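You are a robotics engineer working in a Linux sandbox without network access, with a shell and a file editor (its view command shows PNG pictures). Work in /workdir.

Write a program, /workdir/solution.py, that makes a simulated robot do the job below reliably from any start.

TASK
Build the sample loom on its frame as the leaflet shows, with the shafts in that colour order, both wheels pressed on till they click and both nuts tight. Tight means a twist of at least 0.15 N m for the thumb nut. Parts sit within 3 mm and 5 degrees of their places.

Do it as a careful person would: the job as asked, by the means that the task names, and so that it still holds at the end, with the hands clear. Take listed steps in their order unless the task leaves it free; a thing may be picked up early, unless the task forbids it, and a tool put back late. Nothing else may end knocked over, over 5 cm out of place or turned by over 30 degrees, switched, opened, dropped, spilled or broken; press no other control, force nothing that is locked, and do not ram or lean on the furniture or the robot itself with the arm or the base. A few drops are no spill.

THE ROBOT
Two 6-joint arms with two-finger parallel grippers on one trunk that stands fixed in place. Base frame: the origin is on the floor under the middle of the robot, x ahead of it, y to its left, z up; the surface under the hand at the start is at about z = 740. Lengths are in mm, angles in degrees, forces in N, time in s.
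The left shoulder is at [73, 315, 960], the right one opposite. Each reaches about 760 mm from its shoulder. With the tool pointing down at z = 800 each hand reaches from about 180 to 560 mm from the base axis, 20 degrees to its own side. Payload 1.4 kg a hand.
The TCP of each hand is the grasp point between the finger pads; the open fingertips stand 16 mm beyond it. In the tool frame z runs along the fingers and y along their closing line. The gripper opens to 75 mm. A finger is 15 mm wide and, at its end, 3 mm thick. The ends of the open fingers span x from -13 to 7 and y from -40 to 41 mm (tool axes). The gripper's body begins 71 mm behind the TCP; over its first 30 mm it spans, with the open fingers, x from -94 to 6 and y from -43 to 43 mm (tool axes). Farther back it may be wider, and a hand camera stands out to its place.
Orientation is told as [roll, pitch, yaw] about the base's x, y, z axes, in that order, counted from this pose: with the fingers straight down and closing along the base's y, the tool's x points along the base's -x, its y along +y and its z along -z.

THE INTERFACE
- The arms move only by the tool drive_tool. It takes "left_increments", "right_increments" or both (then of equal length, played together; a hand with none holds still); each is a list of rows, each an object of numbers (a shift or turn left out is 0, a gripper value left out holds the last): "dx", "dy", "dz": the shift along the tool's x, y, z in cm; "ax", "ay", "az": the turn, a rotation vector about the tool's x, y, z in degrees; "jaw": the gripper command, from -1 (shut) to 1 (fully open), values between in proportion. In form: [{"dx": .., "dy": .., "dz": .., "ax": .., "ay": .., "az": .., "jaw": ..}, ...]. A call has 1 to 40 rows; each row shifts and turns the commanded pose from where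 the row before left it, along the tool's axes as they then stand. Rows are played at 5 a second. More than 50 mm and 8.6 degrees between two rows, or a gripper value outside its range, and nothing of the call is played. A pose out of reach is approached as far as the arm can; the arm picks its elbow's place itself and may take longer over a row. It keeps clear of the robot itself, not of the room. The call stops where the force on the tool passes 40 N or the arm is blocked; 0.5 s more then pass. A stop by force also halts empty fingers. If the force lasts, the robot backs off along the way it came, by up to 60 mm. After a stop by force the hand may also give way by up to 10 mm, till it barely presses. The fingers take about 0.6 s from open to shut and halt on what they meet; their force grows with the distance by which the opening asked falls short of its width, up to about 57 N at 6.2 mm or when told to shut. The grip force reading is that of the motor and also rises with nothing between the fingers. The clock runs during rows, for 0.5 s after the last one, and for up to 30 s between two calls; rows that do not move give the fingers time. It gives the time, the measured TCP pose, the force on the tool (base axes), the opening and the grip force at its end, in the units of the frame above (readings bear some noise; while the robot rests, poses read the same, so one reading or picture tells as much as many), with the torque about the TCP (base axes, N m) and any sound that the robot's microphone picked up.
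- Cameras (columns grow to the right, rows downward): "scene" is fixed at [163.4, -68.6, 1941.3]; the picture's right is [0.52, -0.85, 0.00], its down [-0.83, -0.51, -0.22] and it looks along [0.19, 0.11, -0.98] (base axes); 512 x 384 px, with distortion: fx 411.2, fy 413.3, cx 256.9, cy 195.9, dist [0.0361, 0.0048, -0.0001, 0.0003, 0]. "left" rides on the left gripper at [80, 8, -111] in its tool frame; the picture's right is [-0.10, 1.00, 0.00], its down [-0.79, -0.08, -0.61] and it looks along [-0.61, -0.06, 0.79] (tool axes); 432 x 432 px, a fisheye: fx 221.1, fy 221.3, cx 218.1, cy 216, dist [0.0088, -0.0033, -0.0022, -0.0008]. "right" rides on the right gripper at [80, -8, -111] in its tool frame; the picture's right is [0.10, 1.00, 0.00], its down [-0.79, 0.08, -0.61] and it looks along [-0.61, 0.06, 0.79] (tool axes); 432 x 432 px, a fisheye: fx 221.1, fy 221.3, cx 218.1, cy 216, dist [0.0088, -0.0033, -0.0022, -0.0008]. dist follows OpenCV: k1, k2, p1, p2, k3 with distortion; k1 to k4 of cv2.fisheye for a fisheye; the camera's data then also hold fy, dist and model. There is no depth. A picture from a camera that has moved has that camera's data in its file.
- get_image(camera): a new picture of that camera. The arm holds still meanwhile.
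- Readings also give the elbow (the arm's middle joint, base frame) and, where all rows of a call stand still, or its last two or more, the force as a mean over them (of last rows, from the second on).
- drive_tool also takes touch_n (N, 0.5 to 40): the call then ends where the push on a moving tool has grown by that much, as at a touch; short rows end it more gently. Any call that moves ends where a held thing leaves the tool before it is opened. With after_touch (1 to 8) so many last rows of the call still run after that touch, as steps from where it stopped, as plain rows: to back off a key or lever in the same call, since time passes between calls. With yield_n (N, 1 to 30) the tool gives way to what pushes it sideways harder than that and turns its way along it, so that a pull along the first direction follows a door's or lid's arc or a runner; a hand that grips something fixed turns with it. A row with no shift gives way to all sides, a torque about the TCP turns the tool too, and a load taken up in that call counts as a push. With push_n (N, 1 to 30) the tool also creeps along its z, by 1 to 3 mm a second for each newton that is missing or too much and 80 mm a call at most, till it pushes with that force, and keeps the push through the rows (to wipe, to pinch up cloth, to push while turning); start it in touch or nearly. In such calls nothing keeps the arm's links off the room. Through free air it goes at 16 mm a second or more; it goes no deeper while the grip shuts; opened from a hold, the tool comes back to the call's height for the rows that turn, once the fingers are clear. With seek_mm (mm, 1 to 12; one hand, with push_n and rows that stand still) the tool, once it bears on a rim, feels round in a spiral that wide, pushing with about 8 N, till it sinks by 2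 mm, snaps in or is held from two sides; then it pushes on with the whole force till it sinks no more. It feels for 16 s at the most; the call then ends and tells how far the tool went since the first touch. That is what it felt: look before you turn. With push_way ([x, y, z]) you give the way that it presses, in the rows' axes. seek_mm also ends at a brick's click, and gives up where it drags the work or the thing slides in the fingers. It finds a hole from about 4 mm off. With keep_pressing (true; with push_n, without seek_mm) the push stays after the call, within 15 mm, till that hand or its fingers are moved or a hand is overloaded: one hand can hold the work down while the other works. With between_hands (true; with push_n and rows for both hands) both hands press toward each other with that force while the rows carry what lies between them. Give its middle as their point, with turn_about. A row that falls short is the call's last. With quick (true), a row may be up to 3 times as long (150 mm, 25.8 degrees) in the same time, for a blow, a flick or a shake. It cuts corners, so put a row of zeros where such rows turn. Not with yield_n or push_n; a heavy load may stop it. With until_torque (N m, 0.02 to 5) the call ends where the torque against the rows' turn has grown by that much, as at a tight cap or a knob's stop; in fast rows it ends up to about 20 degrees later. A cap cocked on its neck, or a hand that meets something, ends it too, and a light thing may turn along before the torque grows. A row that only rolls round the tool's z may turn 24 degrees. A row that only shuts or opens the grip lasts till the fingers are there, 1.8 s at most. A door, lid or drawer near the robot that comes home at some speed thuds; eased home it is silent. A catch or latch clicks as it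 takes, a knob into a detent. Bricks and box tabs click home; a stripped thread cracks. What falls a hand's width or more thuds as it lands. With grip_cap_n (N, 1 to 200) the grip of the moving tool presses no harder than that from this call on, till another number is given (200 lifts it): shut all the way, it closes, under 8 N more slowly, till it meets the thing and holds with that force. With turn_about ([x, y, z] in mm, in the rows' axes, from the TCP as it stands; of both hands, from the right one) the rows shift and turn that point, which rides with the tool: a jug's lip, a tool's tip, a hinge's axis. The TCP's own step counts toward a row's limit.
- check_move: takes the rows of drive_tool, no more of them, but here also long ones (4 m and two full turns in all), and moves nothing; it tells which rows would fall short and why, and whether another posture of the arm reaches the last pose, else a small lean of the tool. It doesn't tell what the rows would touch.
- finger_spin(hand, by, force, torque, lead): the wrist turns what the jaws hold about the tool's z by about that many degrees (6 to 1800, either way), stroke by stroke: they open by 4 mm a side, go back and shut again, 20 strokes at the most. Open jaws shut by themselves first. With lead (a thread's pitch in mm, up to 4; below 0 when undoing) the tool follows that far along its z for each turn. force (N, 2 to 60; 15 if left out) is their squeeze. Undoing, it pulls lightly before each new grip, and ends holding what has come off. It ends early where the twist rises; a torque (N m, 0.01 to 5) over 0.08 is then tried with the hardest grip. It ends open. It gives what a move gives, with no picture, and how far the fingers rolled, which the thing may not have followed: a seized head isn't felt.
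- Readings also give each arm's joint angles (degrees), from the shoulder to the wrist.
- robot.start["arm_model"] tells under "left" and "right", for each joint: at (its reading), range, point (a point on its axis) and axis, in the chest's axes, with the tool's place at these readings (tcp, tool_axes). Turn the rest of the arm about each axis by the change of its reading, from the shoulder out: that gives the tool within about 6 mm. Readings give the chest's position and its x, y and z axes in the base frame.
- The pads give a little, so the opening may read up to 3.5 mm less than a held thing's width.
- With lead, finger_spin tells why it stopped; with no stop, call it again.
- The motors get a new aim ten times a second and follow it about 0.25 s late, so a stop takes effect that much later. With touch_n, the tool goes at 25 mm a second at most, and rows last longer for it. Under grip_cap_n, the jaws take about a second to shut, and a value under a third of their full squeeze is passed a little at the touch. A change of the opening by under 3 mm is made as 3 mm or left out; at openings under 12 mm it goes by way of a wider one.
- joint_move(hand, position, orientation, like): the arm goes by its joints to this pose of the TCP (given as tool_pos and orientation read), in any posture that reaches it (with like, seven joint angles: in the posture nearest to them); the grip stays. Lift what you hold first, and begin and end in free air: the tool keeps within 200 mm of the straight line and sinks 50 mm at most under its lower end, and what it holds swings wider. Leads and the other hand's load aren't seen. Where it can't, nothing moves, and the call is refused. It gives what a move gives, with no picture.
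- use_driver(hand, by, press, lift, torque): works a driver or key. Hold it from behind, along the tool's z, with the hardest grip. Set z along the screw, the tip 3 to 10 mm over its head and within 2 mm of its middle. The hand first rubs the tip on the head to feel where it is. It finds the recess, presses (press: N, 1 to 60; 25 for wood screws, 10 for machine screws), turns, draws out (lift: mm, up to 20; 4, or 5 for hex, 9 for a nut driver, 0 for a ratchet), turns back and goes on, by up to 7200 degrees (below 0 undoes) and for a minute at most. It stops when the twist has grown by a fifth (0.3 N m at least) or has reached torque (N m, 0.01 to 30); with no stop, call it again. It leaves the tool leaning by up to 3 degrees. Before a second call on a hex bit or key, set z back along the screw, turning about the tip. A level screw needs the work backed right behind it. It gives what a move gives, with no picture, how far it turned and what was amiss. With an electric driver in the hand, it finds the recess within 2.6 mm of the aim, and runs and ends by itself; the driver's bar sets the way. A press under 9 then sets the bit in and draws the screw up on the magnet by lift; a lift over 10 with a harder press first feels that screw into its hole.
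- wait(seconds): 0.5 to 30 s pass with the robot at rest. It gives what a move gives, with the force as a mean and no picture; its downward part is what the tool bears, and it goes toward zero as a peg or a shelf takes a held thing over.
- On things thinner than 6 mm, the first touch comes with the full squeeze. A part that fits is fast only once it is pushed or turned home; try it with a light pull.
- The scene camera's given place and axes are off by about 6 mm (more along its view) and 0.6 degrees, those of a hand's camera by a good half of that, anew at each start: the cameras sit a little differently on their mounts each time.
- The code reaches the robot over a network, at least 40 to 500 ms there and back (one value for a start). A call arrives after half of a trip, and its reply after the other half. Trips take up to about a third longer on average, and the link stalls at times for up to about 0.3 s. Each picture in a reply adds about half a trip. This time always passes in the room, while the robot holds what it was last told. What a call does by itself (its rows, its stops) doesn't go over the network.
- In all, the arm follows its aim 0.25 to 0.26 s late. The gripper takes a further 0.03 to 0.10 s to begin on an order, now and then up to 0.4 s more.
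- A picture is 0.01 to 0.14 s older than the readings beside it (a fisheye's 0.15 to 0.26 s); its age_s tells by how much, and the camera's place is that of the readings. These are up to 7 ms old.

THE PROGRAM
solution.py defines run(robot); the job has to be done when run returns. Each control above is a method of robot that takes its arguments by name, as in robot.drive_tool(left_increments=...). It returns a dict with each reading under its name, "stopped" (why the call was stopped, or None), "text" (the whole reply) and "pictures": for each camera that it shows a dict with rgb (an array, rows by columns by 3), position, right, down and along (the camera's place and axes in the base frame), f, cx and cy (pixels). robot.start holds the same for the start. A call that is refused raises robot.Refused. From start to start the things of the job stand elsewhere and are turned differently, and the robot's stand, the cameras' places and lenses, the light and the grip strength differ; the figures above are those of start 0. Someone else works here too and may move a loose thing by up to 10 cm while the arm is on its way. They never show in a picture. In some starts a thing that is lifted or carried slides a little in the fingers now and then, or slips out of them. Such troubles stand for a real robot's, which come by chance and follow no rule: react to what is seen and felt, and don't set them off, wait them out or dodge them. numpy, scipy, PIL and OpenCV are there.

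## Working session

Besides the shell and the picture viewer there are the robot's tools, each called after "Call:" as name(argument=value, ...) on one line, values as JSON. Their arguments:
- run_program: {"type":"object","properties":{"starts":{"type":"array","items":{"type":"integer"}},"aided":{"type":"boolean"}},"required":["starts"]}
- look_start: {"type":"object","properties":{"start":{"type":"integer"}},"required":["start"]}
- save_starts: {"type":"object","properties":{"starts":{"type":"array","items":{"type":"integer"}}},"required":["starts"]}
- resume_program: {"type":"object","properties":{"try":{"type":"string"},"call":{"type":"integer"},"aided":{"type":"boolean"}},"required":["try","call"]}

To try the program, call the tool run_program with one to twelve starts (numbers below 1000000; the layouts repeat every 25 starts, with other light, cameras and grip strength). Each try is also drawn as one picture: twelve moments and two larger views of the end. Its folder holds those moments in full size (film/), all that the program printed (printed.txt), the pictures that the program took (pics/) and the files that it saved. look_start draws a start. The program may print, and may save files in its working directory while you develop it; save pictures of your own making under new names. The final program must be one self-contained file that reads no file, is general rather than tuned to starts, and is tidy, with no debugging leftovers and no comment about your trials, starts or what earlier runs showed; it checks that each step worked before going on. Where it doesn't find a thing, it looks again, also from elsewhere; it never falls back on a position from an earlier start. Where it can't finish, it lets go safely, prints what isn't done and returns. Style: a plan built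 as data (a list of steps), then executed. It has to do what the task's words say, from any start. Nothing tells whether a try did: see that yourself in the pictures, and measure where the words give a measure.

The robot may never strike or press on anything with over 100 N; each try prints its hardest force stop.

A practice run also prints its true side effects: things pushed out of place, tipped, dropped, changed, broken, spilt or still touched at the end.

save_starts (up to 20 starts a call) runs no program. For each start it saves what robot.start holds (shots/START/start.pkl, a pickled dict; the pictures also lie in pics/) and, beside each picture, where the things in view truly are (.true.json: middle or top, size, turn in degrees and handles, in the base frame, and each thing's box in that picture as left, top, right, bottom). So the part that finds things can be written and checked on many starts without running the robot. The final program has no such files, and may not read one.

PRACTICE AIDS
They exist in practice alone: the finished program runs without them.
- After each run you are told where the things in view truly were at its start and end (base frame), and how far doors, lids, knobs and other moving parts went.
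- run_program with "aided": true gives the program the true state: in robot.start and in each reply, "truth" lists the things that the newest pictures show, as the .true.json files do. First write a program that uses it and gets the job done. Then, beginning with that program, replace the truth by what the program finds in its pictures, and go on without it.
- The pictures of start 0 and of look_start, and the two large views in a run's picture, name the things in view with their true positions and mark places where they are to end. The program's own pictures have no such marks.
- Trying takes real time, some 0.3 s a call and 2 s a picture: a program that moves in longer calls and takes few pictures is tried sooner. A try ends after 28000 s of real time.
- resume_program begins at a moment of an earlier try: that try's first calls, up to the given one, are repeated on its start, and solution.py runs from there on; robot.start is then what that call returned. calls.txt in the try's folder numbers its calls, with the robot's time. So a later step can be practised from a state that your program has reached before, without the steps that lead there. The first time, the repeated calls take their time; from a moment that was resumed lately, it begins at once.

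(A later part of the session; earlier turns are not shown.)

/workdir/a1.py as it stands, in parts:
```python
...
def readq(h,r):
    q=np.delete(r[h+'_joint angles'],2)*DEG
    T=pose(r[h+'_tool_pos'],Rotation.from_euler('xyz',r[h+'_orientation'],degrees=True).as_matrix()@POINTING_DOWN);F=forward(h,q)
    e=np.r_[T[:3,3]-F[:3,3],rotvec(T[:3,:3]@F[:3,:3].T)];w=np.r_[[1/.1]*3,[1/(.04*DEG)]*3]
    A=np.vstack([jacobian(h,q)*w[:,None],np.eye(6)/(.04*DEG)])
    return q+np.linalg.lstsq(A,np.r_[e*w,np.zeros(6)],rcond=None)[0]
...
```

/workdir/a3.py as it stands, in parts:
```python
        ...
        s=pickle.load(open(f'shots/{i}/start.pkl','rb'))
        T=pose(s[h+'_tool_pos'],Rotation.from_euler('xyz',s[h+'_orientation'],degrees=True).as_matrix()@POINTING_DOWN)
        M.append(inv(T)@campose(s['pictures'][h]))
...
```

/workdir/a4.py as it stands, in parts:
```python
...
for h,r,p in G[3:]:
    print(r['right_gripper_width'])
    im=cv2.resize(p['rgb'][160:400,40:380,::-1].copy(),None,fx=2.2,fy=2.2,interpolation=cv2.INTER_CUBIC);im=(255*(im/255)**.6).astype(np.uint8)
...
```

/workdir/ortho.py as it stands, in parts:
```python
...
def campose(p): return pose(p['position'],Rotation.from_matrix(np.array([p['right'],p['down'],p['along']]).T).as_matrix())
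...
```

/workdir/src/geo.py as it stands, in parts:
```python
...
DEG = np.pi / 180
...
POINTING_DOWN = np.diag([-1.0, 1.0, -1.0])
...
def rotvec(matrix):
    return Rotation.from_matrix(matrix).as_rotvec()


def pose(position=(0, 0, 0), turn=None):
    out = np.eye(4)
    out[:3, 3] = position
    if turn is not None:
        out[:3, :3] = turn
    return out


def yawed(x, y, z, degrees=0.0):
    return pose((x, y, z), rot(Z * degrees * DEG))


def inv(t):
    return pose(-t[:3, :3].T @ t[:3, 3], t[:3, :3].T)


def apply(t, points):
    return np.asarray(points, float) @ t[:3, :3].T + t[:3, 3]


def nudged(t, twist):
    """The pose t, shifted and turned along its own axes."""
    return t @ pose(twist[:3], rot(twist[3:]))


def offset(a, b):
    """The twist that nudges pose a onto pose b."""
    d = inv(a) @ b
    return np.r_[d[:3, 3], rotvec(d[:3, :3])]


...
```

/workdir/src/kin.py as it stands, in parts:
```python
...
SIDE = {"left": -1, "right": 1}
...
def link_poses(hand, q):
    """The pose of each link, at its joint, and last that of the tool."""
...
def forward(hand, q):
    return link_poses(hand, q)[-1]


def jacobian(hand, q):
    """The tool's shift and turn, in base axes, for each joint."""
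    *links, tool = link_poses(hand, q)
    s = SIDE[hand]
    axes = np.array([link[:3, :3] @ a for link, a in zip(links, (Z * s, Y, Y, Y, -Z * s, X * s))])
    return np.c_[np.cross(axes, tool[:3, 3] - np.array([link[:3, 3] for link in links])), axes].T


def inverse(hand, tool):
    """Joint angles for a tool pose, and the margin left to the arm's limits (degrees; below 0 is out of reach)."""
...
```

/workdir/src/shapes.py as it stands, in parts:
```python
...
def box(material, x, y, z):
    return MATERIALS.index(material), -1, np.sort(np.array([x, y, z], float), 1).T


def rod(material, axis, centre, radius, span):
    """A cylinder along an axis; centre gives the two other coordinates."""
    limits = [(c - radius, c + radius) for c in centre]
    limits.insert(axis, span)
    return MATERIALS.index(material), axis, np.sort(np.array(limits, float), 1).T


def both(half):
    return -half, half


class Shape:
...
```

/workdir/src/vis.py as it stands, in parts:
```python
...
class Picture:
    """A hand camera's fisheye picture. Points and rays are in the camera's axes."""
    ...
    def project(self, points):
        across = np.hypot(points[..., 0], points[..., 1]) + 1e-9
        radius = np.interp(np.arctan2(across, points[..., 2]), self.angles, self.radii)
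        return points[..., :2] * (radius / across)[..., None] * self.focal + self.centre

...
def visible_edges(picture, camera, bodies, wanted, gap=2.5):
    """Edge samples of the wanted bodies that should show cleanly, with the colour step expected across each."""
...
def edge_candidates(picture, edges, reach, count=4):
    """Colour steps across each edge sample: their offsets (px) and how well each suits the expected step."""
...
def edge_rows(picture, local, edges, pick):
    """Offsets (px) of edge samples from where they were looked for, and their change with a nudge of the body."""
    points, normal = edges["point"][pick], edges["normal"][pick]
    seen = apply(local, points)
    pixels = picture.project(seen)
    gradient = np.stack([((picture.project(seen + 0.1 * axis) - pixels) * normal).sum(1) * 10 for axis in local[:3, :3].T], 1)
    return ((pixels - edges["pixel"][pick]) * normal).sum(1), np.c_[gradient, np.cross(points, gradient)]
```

View /workdir/v/a.png

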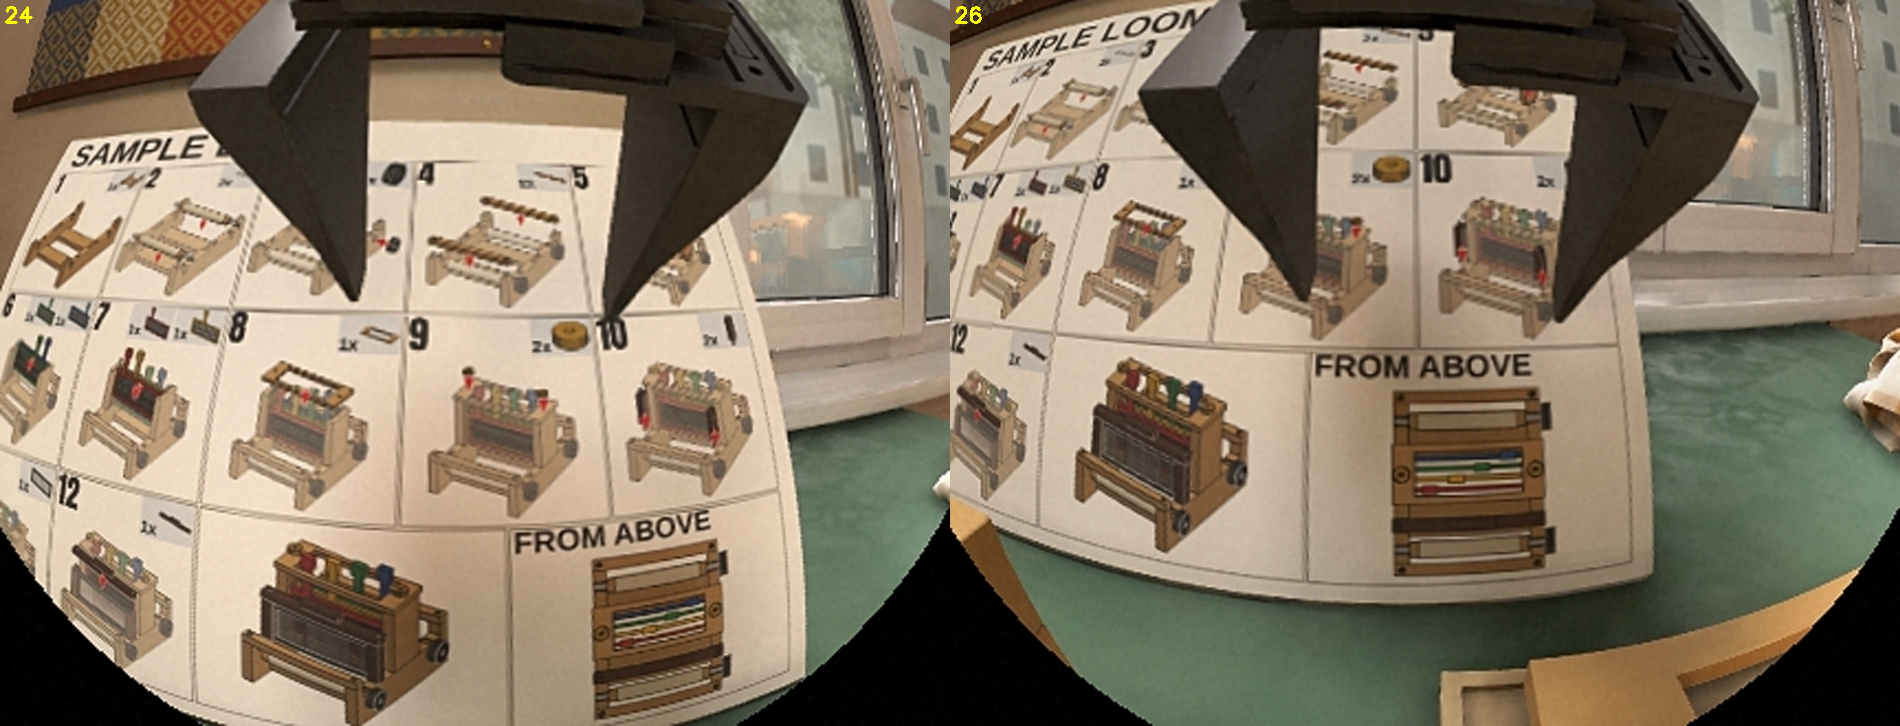

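```bash
cd /workdir && cat > src/kit.py <<'EOF'
from shapes import *

# ---------------------------------------------------------------- the kit (x to the back of the loom, y to its left)
RAIL_TOP, CORNER_TOP, AXLE_HEIGHT, SIDE_Y = 75.5, 100.0, 58.0, 113.0
ROLLER_X, BEAM_X, POST_X, ARM_X = 111.0, 148.7, 18.3, -69.7
POST_HEIGHT, ARM_HEIGHT, TENON = 145.0, 95.0, 24.0
GROOVES = {"red": -27.0, "yellow": -9.0, "green": 9.0, "blue": 27.0}
KNOBS = {"red": 66.0, "yellow": 22.0, "green": -22.0, "blue": -66.0}


def gaps_left(span, cuts):
    """The pieces of a span that remain between the cuts."""
    return np.reshape(sorted([*span, *np.ravel(cuts)]), (-1, 2))


def frame_solids():
    mortises = [ARM_X + np.array(both(7.5)), POST_X + np.array(both(25.5))]
    slots = [x + np.array(both(7.0)) for x in both(ROLLER_X)]
    solids = [box("wood", x, both(101), (4, 24.3)) for x in ((-89.3, -29.7), (41.7, 101.2))]
    for s in both(1):
        y, z = (s * 101, s * 125), (52, RAIL_TOP)
        solids += [box("wood", both(160), y, (4, 52))] + [box("wood", x, y, z) for x in gaps_left(both(160), mortises + slots)]
        for x in mortises:
            solids += [box("wood", x, s * wall, z) for wall in gaps_left((101, 125), (108.5, 117.5))]
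            solids += [box("hole", x, (s * 108.5, s * 117.5), (52, RAIL_TOP - 0.1))]
        for e in both(1):
            solids += [box("wood", (e * 138, e * 160), y, (RAIL_TOP, CORNER_TOP)),
                       rod("peg", 2, (e * BEAM_X, s * SIDE_Y), 3.5, (CORNER_TOP, CORNER_TOP + 13))]
    return solids


def tray_floor(x, y):
    return ([box("tray", x, y, (0, 8))] + [box("tray", rim, y, (8, 12)) for rim in ((x[0], x[0] + 6), (x[1] - 6, x[1]))]
            + [box("tray", x, rim, (8, 12)) for rim in ((y[0], y[0] + 6), (y[1] - 6, y[1]))])


def tray_solids():
    cradles = gaps_left((-137.5, -34.5), (-121.5, -108.5, -61.5, -48.5))
    return tray_floor((-146.3, 238.3), both(150)) + [box("tray", x, (s * 105, s * 121), (8, 30)) for x in cradles for s in both(1)]


def rack_solids():
    combs = [box("tray", (-17, 185), (s * 80, s * 100), (8, 38)) for s in both(1)]
    return tray_floor((-27, 303), (-167.3, 123.4)) + combs + [box("tray", (213, 279), (-95, 106), (8, 36))]


def grooved(material, half, height, grooves, tenon):
    ribs = gaps_left(both(half), [x + np.array(both(4.5)) for x in grooves])
    return ([box(material, both(half), (-4, 12), (0, height)), box(material, both(tenon), both(4), (-TENON, 0))]
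            + [box(material, x, (-12, -4), (0, height)) for x in ribs])


def sash(material, height):
    return ([box(material, both(4), both(108), z) for z in ((0, 13), (height - 13, height))]
            + [box(material, both(4), (s * 96, s * 108), (13, height - 13)) for s in both(1)]
            + [box("wires", both(0.3), both(96), (13, height - 13))])


def holes(y, radius, height):
    return [rod("hole", 2, (0, at), radius, (-0.1, height + 0.1)) for at in both(y)]


def kit_shapes():
    solids = {
        "frame": frame_solids(), "tray": tray_solids(), "rack": rack_solids(),
        "roller": [rod("cloth", 1, (0, 0), 15, both(86)), rod("wood", 1, (0, 0), 14, both(99.5)),
                   rod("steel", 1, (0, 0), 5.7, (-126, 127)), rod("steel", 1, (0, 0), 4, (-140, -126))],
        "wheel": [rod("black", 1, (0, 0), 24, both(9))],
        "beam": [box("wood", both(11), both(125), (0, 18))] + holes(SIDE_Y, 4.4, 18),
        "post": grooved("wood", 44, POST_HEIGHT, GROOVES.values(), 25) + [rod("steel", 2, (0, 0), 2.3, (POST_HEIGHT, 169))],
        "top": [box("wood", (s * 38, s * 51), both(128), (0, 12)) for s in both(1)]
        + [box("wood", both(38), (s * 87, s * 128), (0, 12)) for s in both(1)] + holes(SIDE_Y, 3.8, 12),
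        "nut": [rod("brass", 2, (0, 0), 13, (0, 11)), rod("hole", 2, (0, 0), 3.3, (-0.1, 11.1))],
        "arm": grooved("dark", 13, ARM_HEIGHT, [0], 7) + [rod("peg", 2, (0, 4), 3, (ARM_HEIGHT, 108))],
        "reed": sash("black", 93),
        "cap": [box("dark", both(12), both(128), (0, 18)), box("dark", both(6), both(39), (18, 34))] + holes(117, 4.1, 18)}
    for colour, y in KNOBS.items():
        solids[colour] = sash(colour, 100) + [box(colour, both(4), (y - 8, y + 8), (100, 164)),
                                              box(colour, both(7), (y - 12, y + 12), (164, 188))]
    return {kind: Shape(parts) for kind, parts in solids.items()}


PACKING = [
    ("roller", "tray", yawed(-115, 0, 27)), ("roller", "tray", yawed(-55, 0, 27)), ("beam", "tray", yawed(0, 0, 8)),
    ("beam", "tray", yawed(52, 0, 8)), ("cap", "tray", yawed(105, 0, 8)), ("top", "tray", yawed(178, 0, 18)),
    ("reed", "rack", yawed(0, 0, 12)), *[(colour, "rack", yawed(42 * (i + 1), 0, 12)) for i, colour in enumerate(GROOVES)],
    ("post", "rack", yawed(246, 88, 36)), ("post", "rack", yawed(246, -77, 36, 180)),
    ("arm", "rack", yawed(246, 33, 36)), ("arm", "rack", yawed(246, -22, 36, 180)),
    ("wheel", "rack", yawed(21, -140, 32)), ("wheel", "rack", yawed(101, -140, 32)),
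    ("nut", "rack", yawed(183, -140, 12)), ("nut", "rack", yawed(265, -140, 12))]
EOF
python3 - <<'EOF'
import json,glob
for s in range(25):
    T={}
    for c in ('scene','left','right'):
        for t in json.load(open(f'shots/{s}/pics/000_{c}.true.json'))['things']:
            T[(t['name'],tuple(t['centre']))]=t
    g=lambda n:[(*[int(x) for x in t['centre']],int(t['yaw']),t['tilt']) for k,t in sorted(T.items()) if k[0]==n]
    print(s,'beam',g('cross beam')[:1],'reed',g('reed'),'nut',g('thumb nut'),'top',g('castle top'), set(k[0] for k in T)-{'cross beam','reed','thumb nut','castle top','heddle shaft','castle post','beater arm','apron roller','beater cap','ratchet wheel'})
EOF
```

```text
0 beam [(406, -330, 757, -90, 0)] reed [(294, 327, 798, -90, 0)] nut [] top [(584, -330, 764, -90, 0)] set()
1 beam [(456, -380, 757, -90, 0)] reed [(355, 294, 798, -93, 0)] nut [] top [(634, -380, 764, -90, 0)] set()
2 beam [(456, -430, 757, -90, 0)] reed [(333, 222, 798, -92, 0)] nut [] top [(634, -430, 764, -90, 0)] set()
3 beam [(404, -445, 757, -90, 0)] reed [(284, 240, 798, -91, 0)] nut [] top [(582, -445, 764, -90, 0)] set()
4 beam [(356, -430, 757, -90, 0)] reed [(224, 228, 798, -91, 0)] nut [] top [(534, -430, 764, -90, 0)] set()
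5 beam [(406, -430, 757, -90, 0)] reed [(283, 224, 798, -89, 0)] nut [] top [(670, -429, 756, 177, 4)] set()
6 beam [(406, -380, 757, -90, 0)] reed [(282, 279, 798, -90, 0)] nut [] top [(584, -380, 764, -90, 0)] set()
7 beam [(406, -480, 757, -90, 0)] reed [(271, 166, 798, -89, 0)] nut [] top [(584, -480, 764, -90, 0)] set()
8 beam [(406, -380, 757, -90, 0)] reed [(281, 267, 798, -89, 0)] nut [] top [(584, -380, 764, -90, 0)] set()
9 beam [(406, -480, 757, -90, 0)] reed [(294, 177, 798, -89, 0)] nut [] top [(676, -442, 756, 178, 4)] set()
10 beam [(356, -330, 757, -90, 0)] reed [(244, 327, 798, -90, 0)] nut [] top [(534, -330, 764, -90, 0)] set()
11 beam [(456, -480, 757, -90, 0)] reed [(342, 174, 798, -91, 0)] nut [] top [(634, -480, 764, -90, 0)] set()
12 beam [(406, -530, 757, -90, 0)] reed [(283, 128, 798, -88, 0)] nut [] top [(584, -530, 764, -90, 0)] set()
13 beam [(452, -469, 757, -91, 0)] reed [(343, 180, 798, -92, 0)] nut [(521, 34, 756, -92, 0)] top [(630, -471, 764, -91, 0)] set()
14 beam [(456, -380, 757, -90, 0)] reed [(328, 274, 798, -92, 0)] nut [] top [(634, -380, 764, -90, 0)] set()
15 beam [(456, -480, 757, -90, 0)] reed [(329, 184, 798, -89, 0)] nut [] top [(634, -480, 764, -90, 0)] set()
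16 beam [(406, -480, 757, -90, 0)] reed [(282, 192, 798, -93, 0)] nut [] top [(584, -480, 764, -90, 0)] set()
17 beam [(453, -437, 757, -91, 0)] reed [(362, 210, 798, -90, 0)] nut [] top [(630, -439, 764, -91, 0)] set()
18 beam [(356, -430, 757, -90, 0)] reed [(244, 227, 798, -90, 0)] nut [] top [(534, -430, 764, -90, 0)] set()
19 beam [(356, -380, 757, -90, 0)] reed [(237, 290, 798, -93, 0)] nut [] top [(631, -352, 757, 166, 5)] set()
20 beam [(406, -430, 757, -90, 0)] reed [(285, 217, 798, -89, 0)] nut [] top [(584, -430, 764, -90, 0)] set()
21 beam [(406, -480, 757, -90, 0)] reed [(292, 172, 798, -90, 0)] nut [] top [(670, -460, 756, -5, 4)] set()
22 beam [(406, -330, 757, -90, 0)] reed [(289, 315, 798, -90, 0)] nut [] top [(584, -330, 764, -90, 0)] set()
23 beam [(456, -430, 757, -90, 0)] reed [(339, 220, 798, -90, 0)] nut [] top [(634, -430, 764, -90, 0)] set()
24 beam [(356, -480, 757, -90, 0)] reed [(238, 171, 798, -92, 0)] nut [] top [(534, -480, 764, -90, 0)] set()
```

```bash
cd /workdir && cat > src/belief.py <<'EOF'
from kin import *
from vis import *
from kit import *

# ---------------------------------------------------------------- where things are, and how well that is known
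def spread(shift, turn):
    """Standard deviations of a twist, from mm and degrees."""
    return np.r_[np.broadcast_to(shift, 3), np.broadcast_to(turn, 3) * DEG]


def adjoint(t):
    out = np.kron(np.eye(2), t[:3, :3])
    out[:3, 3:] = np.cross(t[:3, 3], t[:3, :3].T).T
    return out


class Belief:
    """One Gaussian over the errors of both arms and the poses of all things."""

    def __init__(self):
        self.cov = np.zeros((0, 0))
        self.members = []

    def enrol(self, member, sigma):
        start = len(self.cov)
        self.cov = np.pad(self.cov, (0, len(sigma)))
        slot = slice(start, len(self.cov))
        self.cov[slot, slot] = np.diag(sigma ** 2)
        self.members.append(member)
        return slot

    def correct(self, step):
        for member in self.members:
            member.correct(step[member.slot])

    def save(self):
        return self.cov.copy(), [member.value.copy() for member in self.members]

    def restore(self, saved):
        self.cov = saved[0].copy()
        for member, value in zip(self.members, saved[1]):
            member.value = value.copy()

    def fade(self, slot, kept, sigma):
        self.cov[slot] *= kept
        self.cov[:, slot] *= kept
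        self.cov[slot, slot] += np.diag(sigma ** 2)


class Thing:
    """A rigid thing whose pose (value) is counted from a parent: a fixture, an arm, or None for the room."""

    def __init__(self, belief, kind, shape, parent, place, sigma):
        self.belief, self.kind, self.shape, self.parent, self.value = belief, kind, shape, parent, place
        self.slot = belief.enrol(self, sigma)

    @property
    def place(self):
        return self.value if self.parent is None else self.parent.place @ self.value

    def correct(self, step):
        self.value = nudged(self.value, step)

    def sensitivity(self):
        """The thing's twist, in its own axes, for each error in the belief."""
        out = np.zeros((6, len(self.belief.cov))) if self.parent is None else adjoint(inv(self.value)) @ self.parent.sensitivity()
        out[:, self.slot] += np.eye(6)
        return out

    def relative_to(self, other):
        local = inv(other.place) @ self.place
        return local, self.sensitivity() - adjoint(inv(local)) @ other.sensitivity()

    def hand_over(self, parent, sigma):
        """Let the thing ride with another parent from now on."""
        change = np.eye(len(self.belief.cov))
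        self.value, change[self.slot] = self.relative_to(parent)
        self.parent, self.belief.cov = parent, change @ self.belief.cov @ change.T
        self.loosen(sigma)

    def put(self, parent, place, sigma):
        self.parent, self.value = parent, place
        self.belief.fade(self.slot, 0, sigma)

    def loosen(self, sigma):
        self.belief.fade(self.slot, 1, sigma)

    def pin(self, error, sigma):
        """Take in that the thing's pose on its parent is off by this twist, give or take sigma."""
        cov = self.belief.cov
        gain = cov[:, self.slot] @ np.linalg.inv(cov[self.slot, self.slot] + np.diag(sigma ** 2))
        self.belief.correct(gain @ error)
        self.belief.cov = cov - gain @ cov[self.slot]


class ArmModel:
    """An arm's true tool pose: the read joint angles plus fixed offsets, sag under load and a drifting slack."""
    OFFSET = np.array([0.5, 0.6, 0.6, 0.9, 1.5, 4.0]) * DEG
    SAG = np.array([0.01, 0.06, 0.08, 0.15, 0.3, 0.3]) * DEG
    SLACK = np.array([0.1, 0.1, 0.12, 0.2, 0.2, 0.25]) * DEG
    MASSES = [(1, 1.3, (0, 0, 132)), (2, 0.95, (130, 0, 55)), (3, 0.45, (60, 0, 30)), (4, 0.35, (20, 0, 0)), (5, 0.75, (75, 0, -10))]

    def __init__(self, belief, hand):
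        self.belief, self.hand, self.value = belief, hand, np.zeros(18)
        self.slot = belief.enrol(self, np.r_[self.OFFSET, self.SAG, self.SLACK])
        self.q, self.opening = np.zeros(6), 75.0
        s = SIDE[hand]
        axes = np.array([[0.0975 * s, 0.9953, 0], [-0.787, 0.077 * s, -0.6122], [-0.6093, 0.0597 * s, 0.7907]])
        mount = pose((80.3, -7.85 * s, -110.2), Rotation.from_matrix(axes.T).as_matrix())
        self.camera = Thing(belief, "camera", None, self, mount, spread(3.0, 0.4))

    def correct(self, step):
        self.value = self.value + step

    def take_reading(self, reply):
        """Joint angles, sharpened by the tool pose that is read with them."""
        hand, q = self.hand, np.delete(reply[self.hand + "_joint angles"], 2) * DEG
        turn = Rotation.from_euler("xyz", reply[hand + "_orientation"], degrees=True).as_matrix() @ POINTING_DOWN
        tool, weight = forward(hand, q), 1 / spread(0.1, 0.04)
        error = np.r_[reply[hand + "_tool_pos"] - tool[:3, 3], rotvec(turn @ tool[:3, :3].T)]
        system = np.vstack([jacobian(hand, q) * weight[:, None], np.eye(6) / (0.04 * DEG)])
        q = q + np.linalg.lstsq(system, np.r_[error * weight, np.zeros(6)], rcond=None)[0]
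        kept = np.exp(-np.linalg.norm(q - self.q) / (25 * DEG))
        self.value[12:] *= kept
        self.belief.fade(slice(self.slot.start + 12, self.slot.stop), kept, self.SLACK * np.sqrt(1 - kept ** 2))
        self.q, self.opening = q, reply[hand + "_gripper_width"]

    def error_terms(self, q):
        links, s = link_poses(self.hand, q), SIDE[self.hand]
        load = [sum(mass * 9.81e-3 * np.cross(Z, apply(links[k], at) - links[j][:3, 3]) @ links[j][:3, :3] @ axis
                    for k, mass, at in self.MASSES if k >= j) for j, axis in enumerate((Z * s, Y, Y, Y, -Z * s, X * s))]
        return np.c_[np.eye(6), np.diag(load), np.eye(6)]

    @property
    def place(self):
        key = self.q.tobytes(), self.value.tobytes()
        if getattr(self, "cached", (None,))[0] != key:
            self.cached = key, forward(self.hand, self.q + self.error_terms(self.q) @ self.value)
        return self.cached[1]

    def sensitivity(self):
        terms, out = self.error_terms(self.q), np.zeros((6, len(self.belief.cov)))
        out[:, self.slot] = np.kron(np.eye(2), self.place[:3, :3].T) @ jacobian(self.hand, self.q + terms @ self.value) @ terms
        return out

    def joints_for(self, tool):
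        """The joint readings at which the tool truly has this pose, and the margin to the arm's limits."""
        q, margin = inverse(self.hand, tool)
        return q - self.error_terms(q) @ self.value, margin
EOF
cat > src/track.py <<'EOF'
from belief import *
from scipy.linalg import block_diag

# ---------------------------------------------------------------- correcting the belief from a picture
EDGE_SIGMA, NO_MATCH, SAMPLES_PER_FACT = 0.45, 0.03, 5.0
PICTURE_NOISE = spread(0.12, 0.05)


def soft_match(offsets, suits, now, sigma):
    """The pull (px) of nearby colour steps on each edge sample, and how far it is to be trusted."""
    error = offsets - now[:, None]
    weight = suits * np.exp(-0.5 * (error / sigma[:, None]) ** 2)
    total = weight.sum(1)
    return (weight * error).sum(1) / (total + 1e-9), total / (total + NO_MATCH)


def match_score(offsets, suits, now, sigma):
    return np.log1p((suits * np.exp(-0.5 * ((offsets - now[:, None]) / sigma) ** 2)).sum(1) / (3 * NO_MATCH)).sum()


def settle(rows, base, offsets, suits, z, width):
    """Anneal the unit Gaussian z so that the edges, shifted by base + rows z, lie on colour steps."""
    for k in range(int(np.log(max(width.max(), 1) / EDGE_SIGMA) / 0.35) + 3):
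        sigma = np.hypot(EDGE_SIGMA, width * 0.7 ** k)
        pull, trust = soft_match(offsets, suits, base + rows @ z, sigma)
        weight = trust / sigma ** 2 / SAMPLES_PER_FACT
        information = np.eye(len(z)) + rows.T @ (rows * weight[:, None])
        z = z + np.linalg.solve(information, 1.3 * rows.T @ (weight * pull) - z)
    score = match_score(offsets, suits, base + rows @ z, 0.7) / SAMPLES_PER_FACT - z @ z / 2
    return score, z, information, trust


def promising(rows, base, offsets, suits, reach, rng, count=3):
    """Likely values of z, bred from random draws that are scored against the colour steps."""
    some = rng.permutation(len(rows))[:350]
    grid = np.arange(-reach - 4, reach + 4.1, 0.5)
    draws = rng.normal(size=(2500, rows.shape[1]))
    for sigma, scatter in ((2.5, 0.35), (1.8, 0.2), (1.3, 0.1), (1.0, 0)):
        bumps = suits[some, :, None] * np.exp(-0.5 * ((grid - offsets[some, :, None]) / sigma) ** 2)
        table = np.log1p(bumps.sum(1) / (3 * NO_MATCH))
        cells = np.clip((base[some] + draws @ rows[some].T - grid[0]) * 2 + 0.5, 0, len(grid) - 1).astype(int)
        score = table[np.arange(len(some)), cells].sum(1) * len(rows) / len(some) / SAMPLES_PER_FACT - (draws ** 2).sum(1) / 4
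        best = draws[np.argsort(-score)[:40]]
        draws = np.vstack([best, np.repeat(best, 25, 0) + scatter * rng.normal(size=(1000, rows.shape[1]))])
    picked = [best[0]]
    for z in best:
        if len(picked) < count and min(np.abs(rows @ (z - other)).mean() for other in picked) > 1.0:
            picked.append(z)
    return picked


def track(belief, picture, camera, scene, wanted, need=0.35):
    """Fit the wanted things to a picture. Gives each one's (edge samples in view, share of them found)."""
    saved, done, noise, rng = belief.save(), np.zeros(len(belief.cov)), {}, np.random.default_rng(0)
    for attempt in range(4):
        edges = visible_edges(picture, camera.place, [(t.shape, t.place) for t in scene], [scene.index(t) for t in wanted])
        numbers = np.unique(edges["body"])
        if len(edges["body"]) < 8:
            belief.restore(saved)
            return {t: (0, 0.0) for t in wanted}
        gradient, links = np.zeros((len(edges["body"]), 6 * len(numbers))), []
        for i, number in enumerate(numbers):
            local, link = scene[number].relative_to(camera)
            pick = edges["body"] == number
            gradient[pick, 6 * i:6 * i + 6] = edge_rows(picture, local, edges, pick)
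            links.append(link)
        links = np.vstack(links)
        root = np.linalg.cholesky(links @ belief.cov @ links.T + np.diag(np.tile(PICTURE_NOISE, len(numbers)) ** 2))
        gain = np.linalg.solve(root, links @ belief.cov).T
        rows, base = gradient @ root, -gradient @ links @ done
        if attempt == 0:
            width = np.linalg.norm(rows, axis=1)
            reach = int(np.clip(3 * np.percentile(width, 85), 4, 26))
            offsets, suits = edge_candidates(picture, edges, reach, 3 + reach // 6)
            starts = [(np.zeros(len(root)), np.minimum(width, 4))]
            if reach > 4:
                starts += [(z, np.minimum(width, 1.5)) for z in promising(rows, base, offsets, suits, reach, rng)]
        else:
            offsets, suits = edge_candidates(picture, edges, 5, 3)
            z = np.linalg.solve(np.eye(len(root)) + 4 * rows.T @ rows, -4 * rows.T @ base)
            starts = [(z, np.full(len(rows), min(1.2, 0.4 * moved)))]
        _, z, information, trust = max((settle(rows, base, offsets, suits, *start) for start in starts), key=lambda fit: fit[0])
        belief.correct(gain @ z - done)
        done, moved = gain @ z, np.percentile(np.abs(base + rows @ z), 90)
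        if moved < 1.5:
            break
    if trust.mean() < need:
        belief.restore(saved)
    else:
        cov = belief.cov - gain @ (np.eye(len(z)) - np.linalg.inv(information)) @ gain.T
        belief.cov = (cov + cov.T) / 2
    picture.last = edges, trust, base + rows @ z
    counts = {t: edges["body"] == scene.index(t) for t in wanted}
    return {t: (pick.sum(), trust[pick].sum() / max(pick.sum(), 1)) for t, pick in counts.items()}
EOF
python3 - <<'EOF'
s=open('src/vis.py').read()
s=s.replace('''    """Offsets (px) of edge samples from where they were looked for, and their change with a nudge of the body."""''','''    """How far (px) edge samples move across themselves with a nudge of their body."""''')
s=s.replace('''    return ((pixels - edges["pixel"][pick]) * normal).sum(1), np.c_[gradient, np.cross(points, gradient)]''','''    return np.c_[gradient, np.cross(points, gradient)]''')
open('src/vis.py','w').write(s)
EOF
cat > src/hand.py <<'EOF'
from track import *

# ---------------------------------------------------------------- the shape of the hand (tool axes)
FINGER_SECTIONS = np.array([(16, -13, 7, 3), (-10, -35, 8, 10), (-42, -61, 9, 20), (-72, -66, 9, 24)], float)


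def finger_points(opening, step):
    """Points all over both fingers, from their sections (z, lowest x, highest x, thickness)."""
    points = []
    for z in np.linspace(16, -72, int(88 / step) + 1):
        low, high, thick = (np.interp(-z, -FINGER_SECTIONS[:, 0], FINGER_SECTIONS[:, i]) for i in (1, 2, 3))
        points += [(x, y, z) for x in np.linspace(low, high, int((high - low) / step) + 2) for y in (0, thick)]
    one = np.array(points) + Y * opening / 2
    return one, one * (1, -1, 1)


def hand_mask(picture, arm):
    """The pixels that the hand takes up in its own camera."""
    mask, to_camera = np.zeros(picture.rgb.shape[:2], np.uint8), inv(arm.camera.value)
    palm = np.array([(x, y, z) for x in (-66, 9) for y in np.linspace(-60, 60, 9) for z in (-62, -110)])
    for points in (*finger_points(arm.opening, 15), palm):
        cv2.fillConvexPoly(mask, cv2.convexHull(np.round(picture.project(apply(to_camera, points))).astype(np.int32)), 1)
    return cv2.dilate(mask, np.ones((9, 9))) > 0
EOF
cat > dev.py <<'EOF'
import sys; sys.path.insert(0,'/workdir/src')
from hand import *
import pickle,time
np.set_printoptions(precision=2,suppress=True,linewidth=200)
def show(p,s=2.5,crop=330):
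    im=cv2.resize(np.ascontiguousarray(p.rgb[:,:,::-1]),None,fx=s,fy=s,interpolation=cv2.INTER_CUBIC)
    m=cv2.resize((p.room>0).astype(np.uint8),None,fx=s,fy=s,interpolation=cv2.INTER_NEAREST)
    cv2.drawContours(im,cv2.findContours(m,cv2.RETR_LIST,cv2.CHAIN_APPROX_NONE)[0],-1,(255,255,0),1)
    if hasattr(p,'last'):
        e,w,d=p.last
        for q,ww in zip(e['pixel']+e['normal']*d[:,None],w):
            cv2.circle(im,tuple(np.round((q+0.5)*s-0.5).astype(int).tolist()),1,(0,255,0) if ww>0.4 else (255,0,255),-1)
    return np.ascontiguousarray(im[:int(crop*s)][::-1,::-1])
def tile(ims,cols,out='v/a.png'):
    ims=list(ims)
    while len(ims)%cols: ims.append(ims[0]*0)
    cv2.imwrite(out,np.vstack([np.hstack(ims[i:i+cols]) for i in range(0,len(ims),cols)]))
EOF
cat > t1.py <<'EOF'
from dev import *
L=pickle.load(open('runs/010_start3/log.pkl','rb'))
SH=kit_shapes()
B=Belief();A={h:ArmModel(B,h) for h in SIDE}
FX={k:Thing(B,k,SH[k],None,yawed(*v),spread((4,4,0.3),(.03,.03,1))) for k,v in dict(frame=(432,-101,740,0),tray=(404,-446,740,0),rack=(284.5,240,740,-1)).items()}
P=[Thing(B,k,SH[k],FX[f],T,spread((1,1,.3),(.2,.2,.5))) for k,f,T in PACKING[:-1]]
scene=list(FX.values())+P
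ims=[];out=[]
for i,(h,r,d) in enumerate(L):
    t=time.time();a=A[h];a.take_reading(r)
    p=Picture(d,lambda p:hand_mask(p,a))
    c0=a.camera.place
    s=track(B,p,a.camera,scene,scene)
    c1=a.camera.place
    e=offset(c0@pose((0,0,250)),c1@pose((0,0,250)))
    n=sum(v[0] for v in s.values())
    print(i,h,n,round(sum(v[0]*v[1] for v in s.values())/n,2),e[:3],e[3:]/DEG,round(time.time()-t,2))
    out.append((h,a.q,c1,FX['frame'].place))
    if i in (0,26): ims.append(show(p,2.2))
for a in A.values(): print(a.value.reshape(3,6)/DEG,a.camera.value[:3,3])
for f in FX.values(): print(f.place[:3,3],rotvec(f.place[:3,:3])/DEG)
tile(ims,2)
EOF
python3 t1.py
```

```text
0 right 2263 0.71 [-1.3 -0.2 -0.9] [ 1.11 -2.15  3.77] 0.37
1 right 1890 0.61 [ 0.56  0.86 -2.13] [-0.13  0.16 -0.26] 0.2
2 right 1653 0.71 [2.23 0.15 0.19] [ 0.03 -0.33 -0.01] 0.28
3 right 1105 0.72 [-0.89  0.6  -0.01] [-0.09 -0.24 -0.06] 0.14
4 right 1232 0.74 [-0.36 -0.14 -0.91] [ 0.02 -0.18  0.06] 0.1
5 right 1333 0.7 [ 2.28 -0.74 -0.47] [ 0.09  0.33 -0.02] 0.18
6 right 1504 0.7 [-1.    1.52  1.04] [-0.18 -0.32  0.1 ] 0.2
7 right 1178 0.72 [-0.96 -1.54 -0.37] [ 0.14  0.09 -0.02] 0.11
8 right 1378 0.76 [0.69 1.05 0.58] [-0.03  0.12 -0.1 ] 0.11
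9 right 1258 0.75 [0.91 0.38 1.08] [-0.11  0.12 -0.05] 0.1
10 right 2055 0.71 [-0.94  0.17 -0.12] [-0.05 -0.1   0.08] 0.16
11 right 1201 0.67 [-0.23 -0.61  0.47] [ 0.04 -0.11  0.02] 0.09
12 right 1729 0.75 [ 0.65 -0.14  0.04] [ 0.02 -0.03 -0.06] 0.13
13 right 1130 0.7 [-0.88 -0.83 -0.47] [ 0.15 -0.14 -0.05] 0.1
14 right 1502 0.76 [ 0.98 -0.6  -1.48] [ 0.15  0.26 -0.05] 0.09
15 right 1060 0.67 [0.42 0.67 1.1 ] [-0.01  0.17 -0.11] 0.11
16 right 1132 0.7 [ 0.04  0.37 -0.19] [-0.08  0.01 -0.01] 0.11
17 right 1281 0.6 [-1.48 -1.17  1.25] [ 0.06 -0.3  -0.08] 0.1
18 right 2092 0.65 [ 0.98 -0.48 -0.05] [ 0.1   0.2  -0.07] 0.16
19 right 1015 0.69 [-0.99 -0.71  0.08] [ 0.09  0.01 -0.17] 0.1
20 right 1110 0.68 [ 1.02 -0.33  0.79] [0.04 0.18 0.03] 0.11
21 right 1414 0.75 [0.83 0.57 0.45] [-0.08  0.09 -0.09] 0.13
22 right 1874 0.69 [-0.56 -1.03 -0.24] [ 0.2   0.04 -0.17] 0.14
23 right 1459 0.73 [ 0.36  0.82 -0.07] [-0.08  0.06 -0.1 ] 0.11
24 right 1253 0.67 [-0.92 -0.78 -0.63] [ 0.1  -0.11 -0.1 ] 0.13
25 right 1970 0.71 [1.57 0.5  0.46] [-0.16  0.12 -0.04] 0.13
26 left 2427 0.69 [ 1.75 -2.65 -4.19] [ 0.37  0.84 -1.15] 0.39
27 left 2115 0.74 [-0.06  2.81 -1.91] [-0.23 -0.28  0.34] 0.36
28 left 1248 0.75 [-0.62  0.31 -0.03] [-0.05 -0.11  0.12] 0.12
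29 left 2565 0.73 [1.29 2.21 2.36] [-0.1   0.18 -0.29] 0.36
30 left 1681 0.72 [-0.99  0.24 -0.  ] [-0.01 -0.03 -0.27] 0.24
31 left 1642 0.75 [ 0.69 -1.01  0.41] [0.06 0.15 0.07] 0.11
32 left 1807 0.75 [ 0.67  0.87 -0.05] [-0.06 -0.09  0.03] 0.15
33 left 1954 0.74 [ 0.77 -1.4  -1.08] [0.21 0.08 0.05] 0.15
34 left 1618 0.73 [0.07 0.42 0.78] [-0.03  0.01 -0.13] 0.12
35 left 995 0.74 [-0.72 -0.72 -0.61] [ 0.16 -0.16 -0.09] 0.09
36 left 2041 0.68 [ 0.71 -1.21 -1.11] [ 0.11 -0.07  0.1 ] 0.17
37 left 1375 0.76 [ 0.18  0.42 -0.07] [-0.04  0.09  0.16] 0.12
38 left 2196 0.75 [-1.31  1.32  0.09] [-0.13 -0.34 -0.06] 0.18
39 left 1464 0.75 [ 2.48  0.02 -0.7 ] [0.03 0.39 0.05] 0.23
40 left 2262 0.73 [-1.04  2.58 -0.1 ] [-0.31 -0.19 -0.24] 0.33
41 left 2214 0.71 [-0.05 -2.63 -0.11] [0.23 0.04 0.22] 0.3
42 left 2194 0.76 [ 0.25  0.02 -0.38] [-0.06  0.27  0.04] 0.17
43 left 1898 0.73 [-2.11  0.07 -0.74] [ 0.07 -0.42 -0.03] 0.27
44 left 2388 0.75 [ 1.82  0.02 -0.01] [ 0.03  0.27 -0.03] 0.18
45 left 1459 0.69 [ 0.29 -1.26 -0.52] [0.22 0.   0.15] 0.12
46 left 1696 0.72 [0.4  2.43 0.02] [-0.34  0.    0.01] 0.29
47 left 1651 0.72 [0.24 0.76 0.58] [-0.05 -0.01 -0.14] 0.13
48 left 2017 0.72 [ 0.63 -0.43  0.78] [-0.02  0.18 -0.01] 0.15
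49 left 1333 0.68 [ 1.64  2.09 -0.43] [-0.3   0.26  0.17] 0.25
50 left 2885 0.74 [ 1.18 -0.94  0.52] [0.06 0.28 0.01] 0.2
51 left 1211 0.77 [-0.46  0.21 -0.02] [ 0.11 -0.05  0.15] 0.09
[[-0.23 -0.45 -0.13 -0.08 -0.16  1.24]
 [ 0.    0.06  0.04  0.08  0.09 -0.  ]
 [ 0.08 -0.04 -0.04  0.06  0.12 -0.06]] [  82.44    7.84 -114.1 ]
[[-0.74 -0.48  0.01 -0.19 -1.11  4.  ]
 [ 0.    0.05  0.02  0.1   0.25 -0.  ]
 [ 0.16  0.03 -0.   -0.17  0.04  0.04]] [  79.24   -4.28 -112.16]
[433.42 -99.43 739.79] [-0.02  0.01 -0.4 ]
[ 402.82 -444.32  740.07] [-0.05  0.01 -0.25]
[287.87 242.47 740.12] [ 0.05  0.01 -1.42]
```

View /workdir/v/a.png

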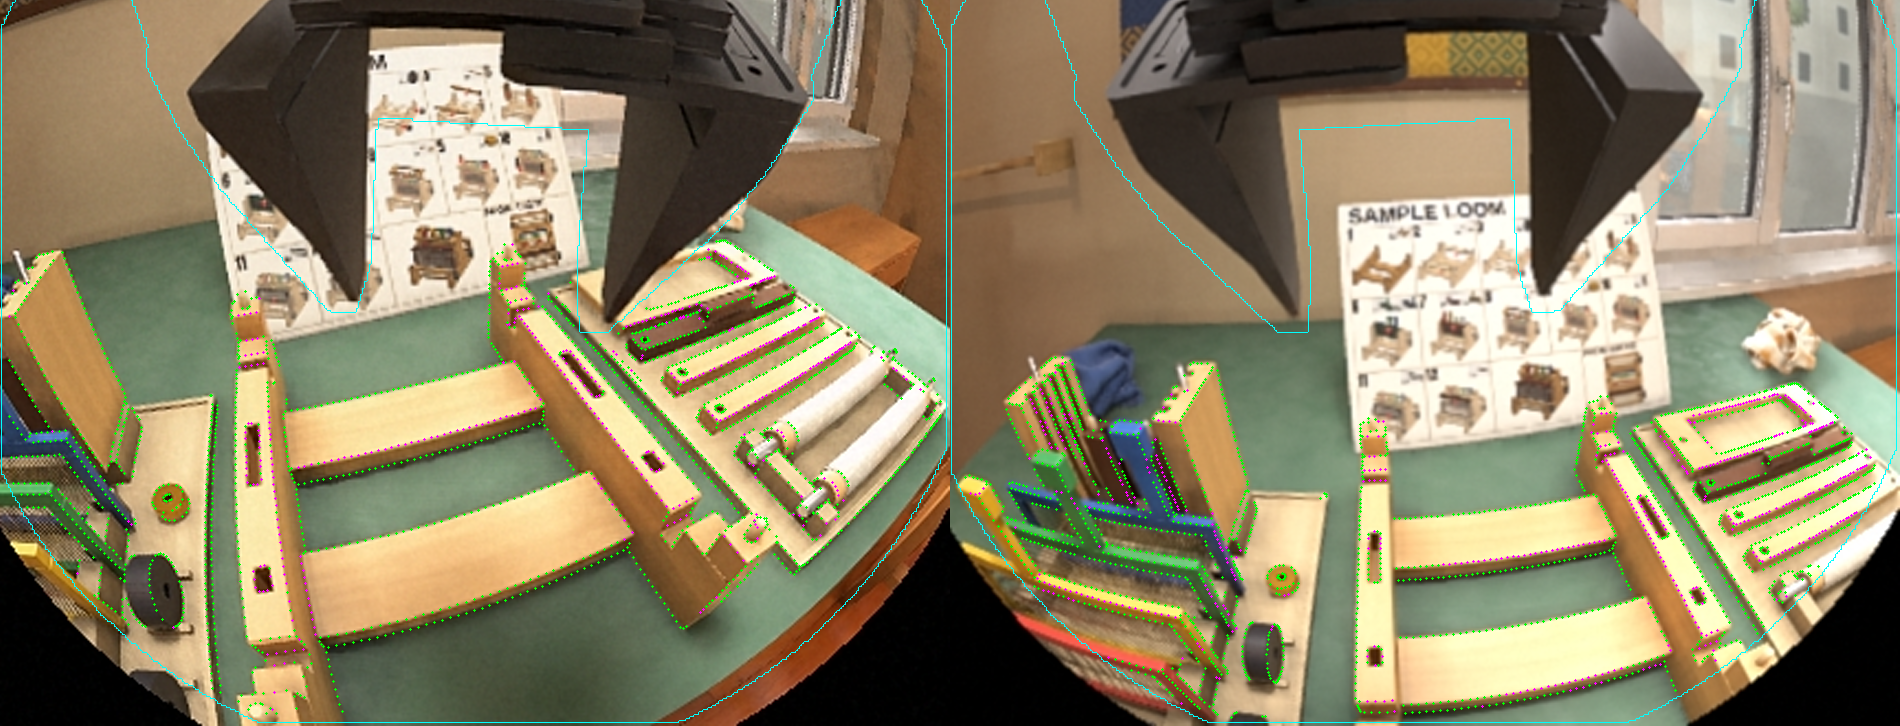

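```bash
cd /workdir && cat > t2.py <<'EOF'
from dev import *
from scipy.optimize import least_squares
L=pickle.load(open('runs/010_start3/log.pkl','rb'))
SH=kit_shapes()
B=Belief();A={h:ArmModel(B,h) for h in SIDE}
FX={k:Thing(B,k,SH[k],None,yawed(*v),spread((4,4,0.3),(.03,.03,1))) for k,v in dict(frame=(432,-101,740,0),tray=(404,-446,740,0),rack=(284.5,240,740,-1)).items()}
P=[Thing(B,k,SH[k],FX[f],T,spread((1,1,.3),(.2,.2,.5))) for k,f,T in PACKING[:-1]]
scene=list(FX.values())+P
cams=[]
for i,(h,r,d) in enumerate(L):
    a=A[h];a.take_reading(r);p=Picture(d,lambda p:hand_mask(p,a));track(B,p,a.camera,scene,scene);cams.append((p,a.q,a.camera.place))
out=[]
for (h,r,d),(p,q,c) in zip(L,cams):
    B2=Belief();S=[Thing(B2,t.kind,t.shape,None,t.place,spread(.01,.01)) for t in scene];cam=Thing(B2,'c',None,None,c,spread(2,.5))
    track(B2,p,cam,S,S);out.append((h,q,cam.place,B2.cov[cam.slot,cam.slot],r,d))
pickle.dump(out,open('/tmp/cams.pkl','wb'))
EOF
python3 t2.py; cat > t3.py <<'EOF'
from dev import *
from scipy.optimize import least_squares
from ortho import campose
O=pickle.load(open('/tmp/cams.pkl','rb'))
for h in SIDE:
    o=[x for x in O if x[0]==h];B=Belief();a=ArmModel(B,h);M=a.camera.value
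    Q=np.array([x[1] for x in o]);G=np.array([np.diag(a.error_terms(q)[:,6:12]) for q in Q])
    D=np.sign(np.diff(Q,axis=0,prepend=Q[:1]))
    tau=np.array([jacobian(h,x[1]).T@np.r_[np.array(x[4][h+'_wrist_force'])/1000,x[4][h+'_torque']] for x in o])
    print(h,'G range',G.min(0),G.max(0),'tau sd',tau.std(0))
    print('given cam vs nominal',np.array([offset(forward(h,x[1])@M,campose(x[5])) for x in o]).std(0)*[1,1,1,57,57,57])
    for name,F in (('offs',[]),('sag',[G]),('sag+dir',[G,D]),('sag+tau',[G,tau/tau.std(0)]),('sag+sign',[G,np.tanh(G/.05)]),('sag+scale',[G,Q-Q.mean(0)]),('sag+sin',[G,np.sin(Q),np.cos(Q)]),('sag+sin2',[G,np.sin(2*Q),np.cos(2*Q)]),('sag+lens',[G])):
        def res(x,raw=False):
            r=[]
            for i,c in enumerate(o):
                e=x[:6]+sum(x[12+6*k:18+6*k]*f[i] for k,f in enumerate(F))
                T=nudged(forward(h,Q[i]+e*DEG)@M,x[6:12]*[1,1,1,DEG,DEG,DEG])
                r.append(offset(T@pose((0,0,250)),c[2]@pose((0,0,250)))/[1,1,1,DEG,DEG,DEG])
            r=np.array(r)
            return r if raw else np.r_[(r/[.4,.4,.4,.08,.08,.08]).ravel(),x/np.r_[[3]*6,[3]*3,[.4]*3,[.5]*6*len(F)]]
        x=least_squares(res,np.zeros(12+6*len(F))).x
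        print(name,'rms',res(x,True).std(0),x[12:].reshape(-1,6).tolist().__repr__() if 0 else x[12:])
EOF
python3 t3.py
```

```text
left G range [ 0.    4.45  5.16  0.49 -0.25 -0.  ] [ 0.   10.18  6.41  1.3   0.3   0.  ] tau sd [0.22 0.28 0.47 0.36 0.09 0.04]
given cam vs nominal [0.13 0.19 0.22 0.05 0.03 0.02]
offs rms [1.03 1.19 0.65 0.13 0.17 0.13] []
sag rms [1.01 0.99 0.43 0.11 0.18 0.12] [ 0.    0.06  0.08  0.33  0.27 -0.03]
sag+dir rms [0.69 0.94 0.35 0.11 0.13 0.1 ] [-0.    0.05  0.04  0.21  0.82 -0.01 -0.12 -0.03 -0.03 -0.08 -0.07  0.02]
sag+tau rms [0.97 0.97 0.45 0.11 0.17 0.11] [ 0.    0.07  0.05  0.37  0.4  -0.02  0.04  0.02 -0.03 -0.01 -0.01 -0.03]
sag+sign rms [1.01 0.99 0.44 0.11 0.18 0.12] [-0.    0.06  0.07  0.35  0.09 -0.03  0.   -0.01 -0.01 -0.01  0.06 -0.54]
sag+scale rms [1.   0.98 0.43 0.11 0.17 0.11] [-0.    0.04 -0.01  0.35  0.12 -0.02  0.03  0.23  0.14 -0.16 -0.48  0.23]
sag+sin rms [0.99 0.97 0.43 0.11 0.16 0.1 ] [-0.    0.06 -0.02  0.35  0.02 -0.01  0.29  0.05 -0.08 -0.25  0.2   0.25  0.35 -0.3  -0.15  0.01  0.55 -0.4 ]
sag+sin2 rms [0.99 0.96 0.43 0.11 0.16 0.11] [-0.    0.01  0.06  0.45 -0.28 -0.01  0.24  0.19 -0.04 -0.14  0.44  0.18  0.07 -0.25 -0.09  0.1  -0.06 -0.11]
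sag+lens rms [1.01 0.99 0.43 0.11 0.18 0.12] [ 0.    0.06  0.08  0.33  0.27 -0.03]
right G range [ 0.    2.6   5.21  0.08 -0.44 -0.  ] [ 0.   10.72  6.24  1.24  0.39  0.  ] tau sd [0.21 0.26 0.43 0.29 0.07 0.04]
given cam vs nominal [0.29 0.31 0.62 0.03 0.04 0.05]
offs rms [0.9  0.83 0.69 0.11 0.15 0.07] []
sag rms [0.9  0.51 0.6  0.09 0.16 0.07] [-0.    0.05  0.04  0.18  0.42 -0.01]
sag+dir rms [0.51 0.35 0.43 0.09 0.13 0.07] [-0.    0.06  0.05  0.18  0.36  0.   -0.11 -0.01  0.02 -0.   -0.07 -0.03]
sag+tau rms [0.89 0.51 0.57 0.09 0.15 0.08] [-0.    0.05  0.04  0.18  0.36 -0.01 -0.03 -0.04  0.04 -0.05  0.02  0.02]
sag+sign rms [0.9  0.5  0.57 0.1  0.15 0.06] [-0.    0.05  0.02  0.23  0.02 -0.01 -0.   -0.01  0.    0.23  0.14 -0.12]
sag+scale rms [0.82 0.48 0.6  0.09 0.14 0.07] [-0.    0.02  0.03  0.12 -0.02  0.   -0.27  0.24  0.02 -0.12 -0.35  0.04]
sag+sin rms [0.77 0.48 0.55 0.1  0.14 0.06] [-0.    0.03 -0.02  0.18 -0.41  0.   -0.01  0.1   0.13  0.03  0.26  0.04  0.78 -0.09 -0.04  0.16  0.61 -0.02]
sag+sin2 rms [0.74 0.46 0.52 0.1  0.14 0.07] [ 0.    0.08 -0.1   0.27 -0.37  0.    0.04 -0.13 -0.03  0.05  0.41  0.01  0.31 -0.01 -0.05  0.03 -0.13 -0.  ]
sag+lens rms [0.9  0.51 0.6  0.09 0.16 0.07] [-0.    0.05  0.04  0.18  0.42 -0.01]
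```

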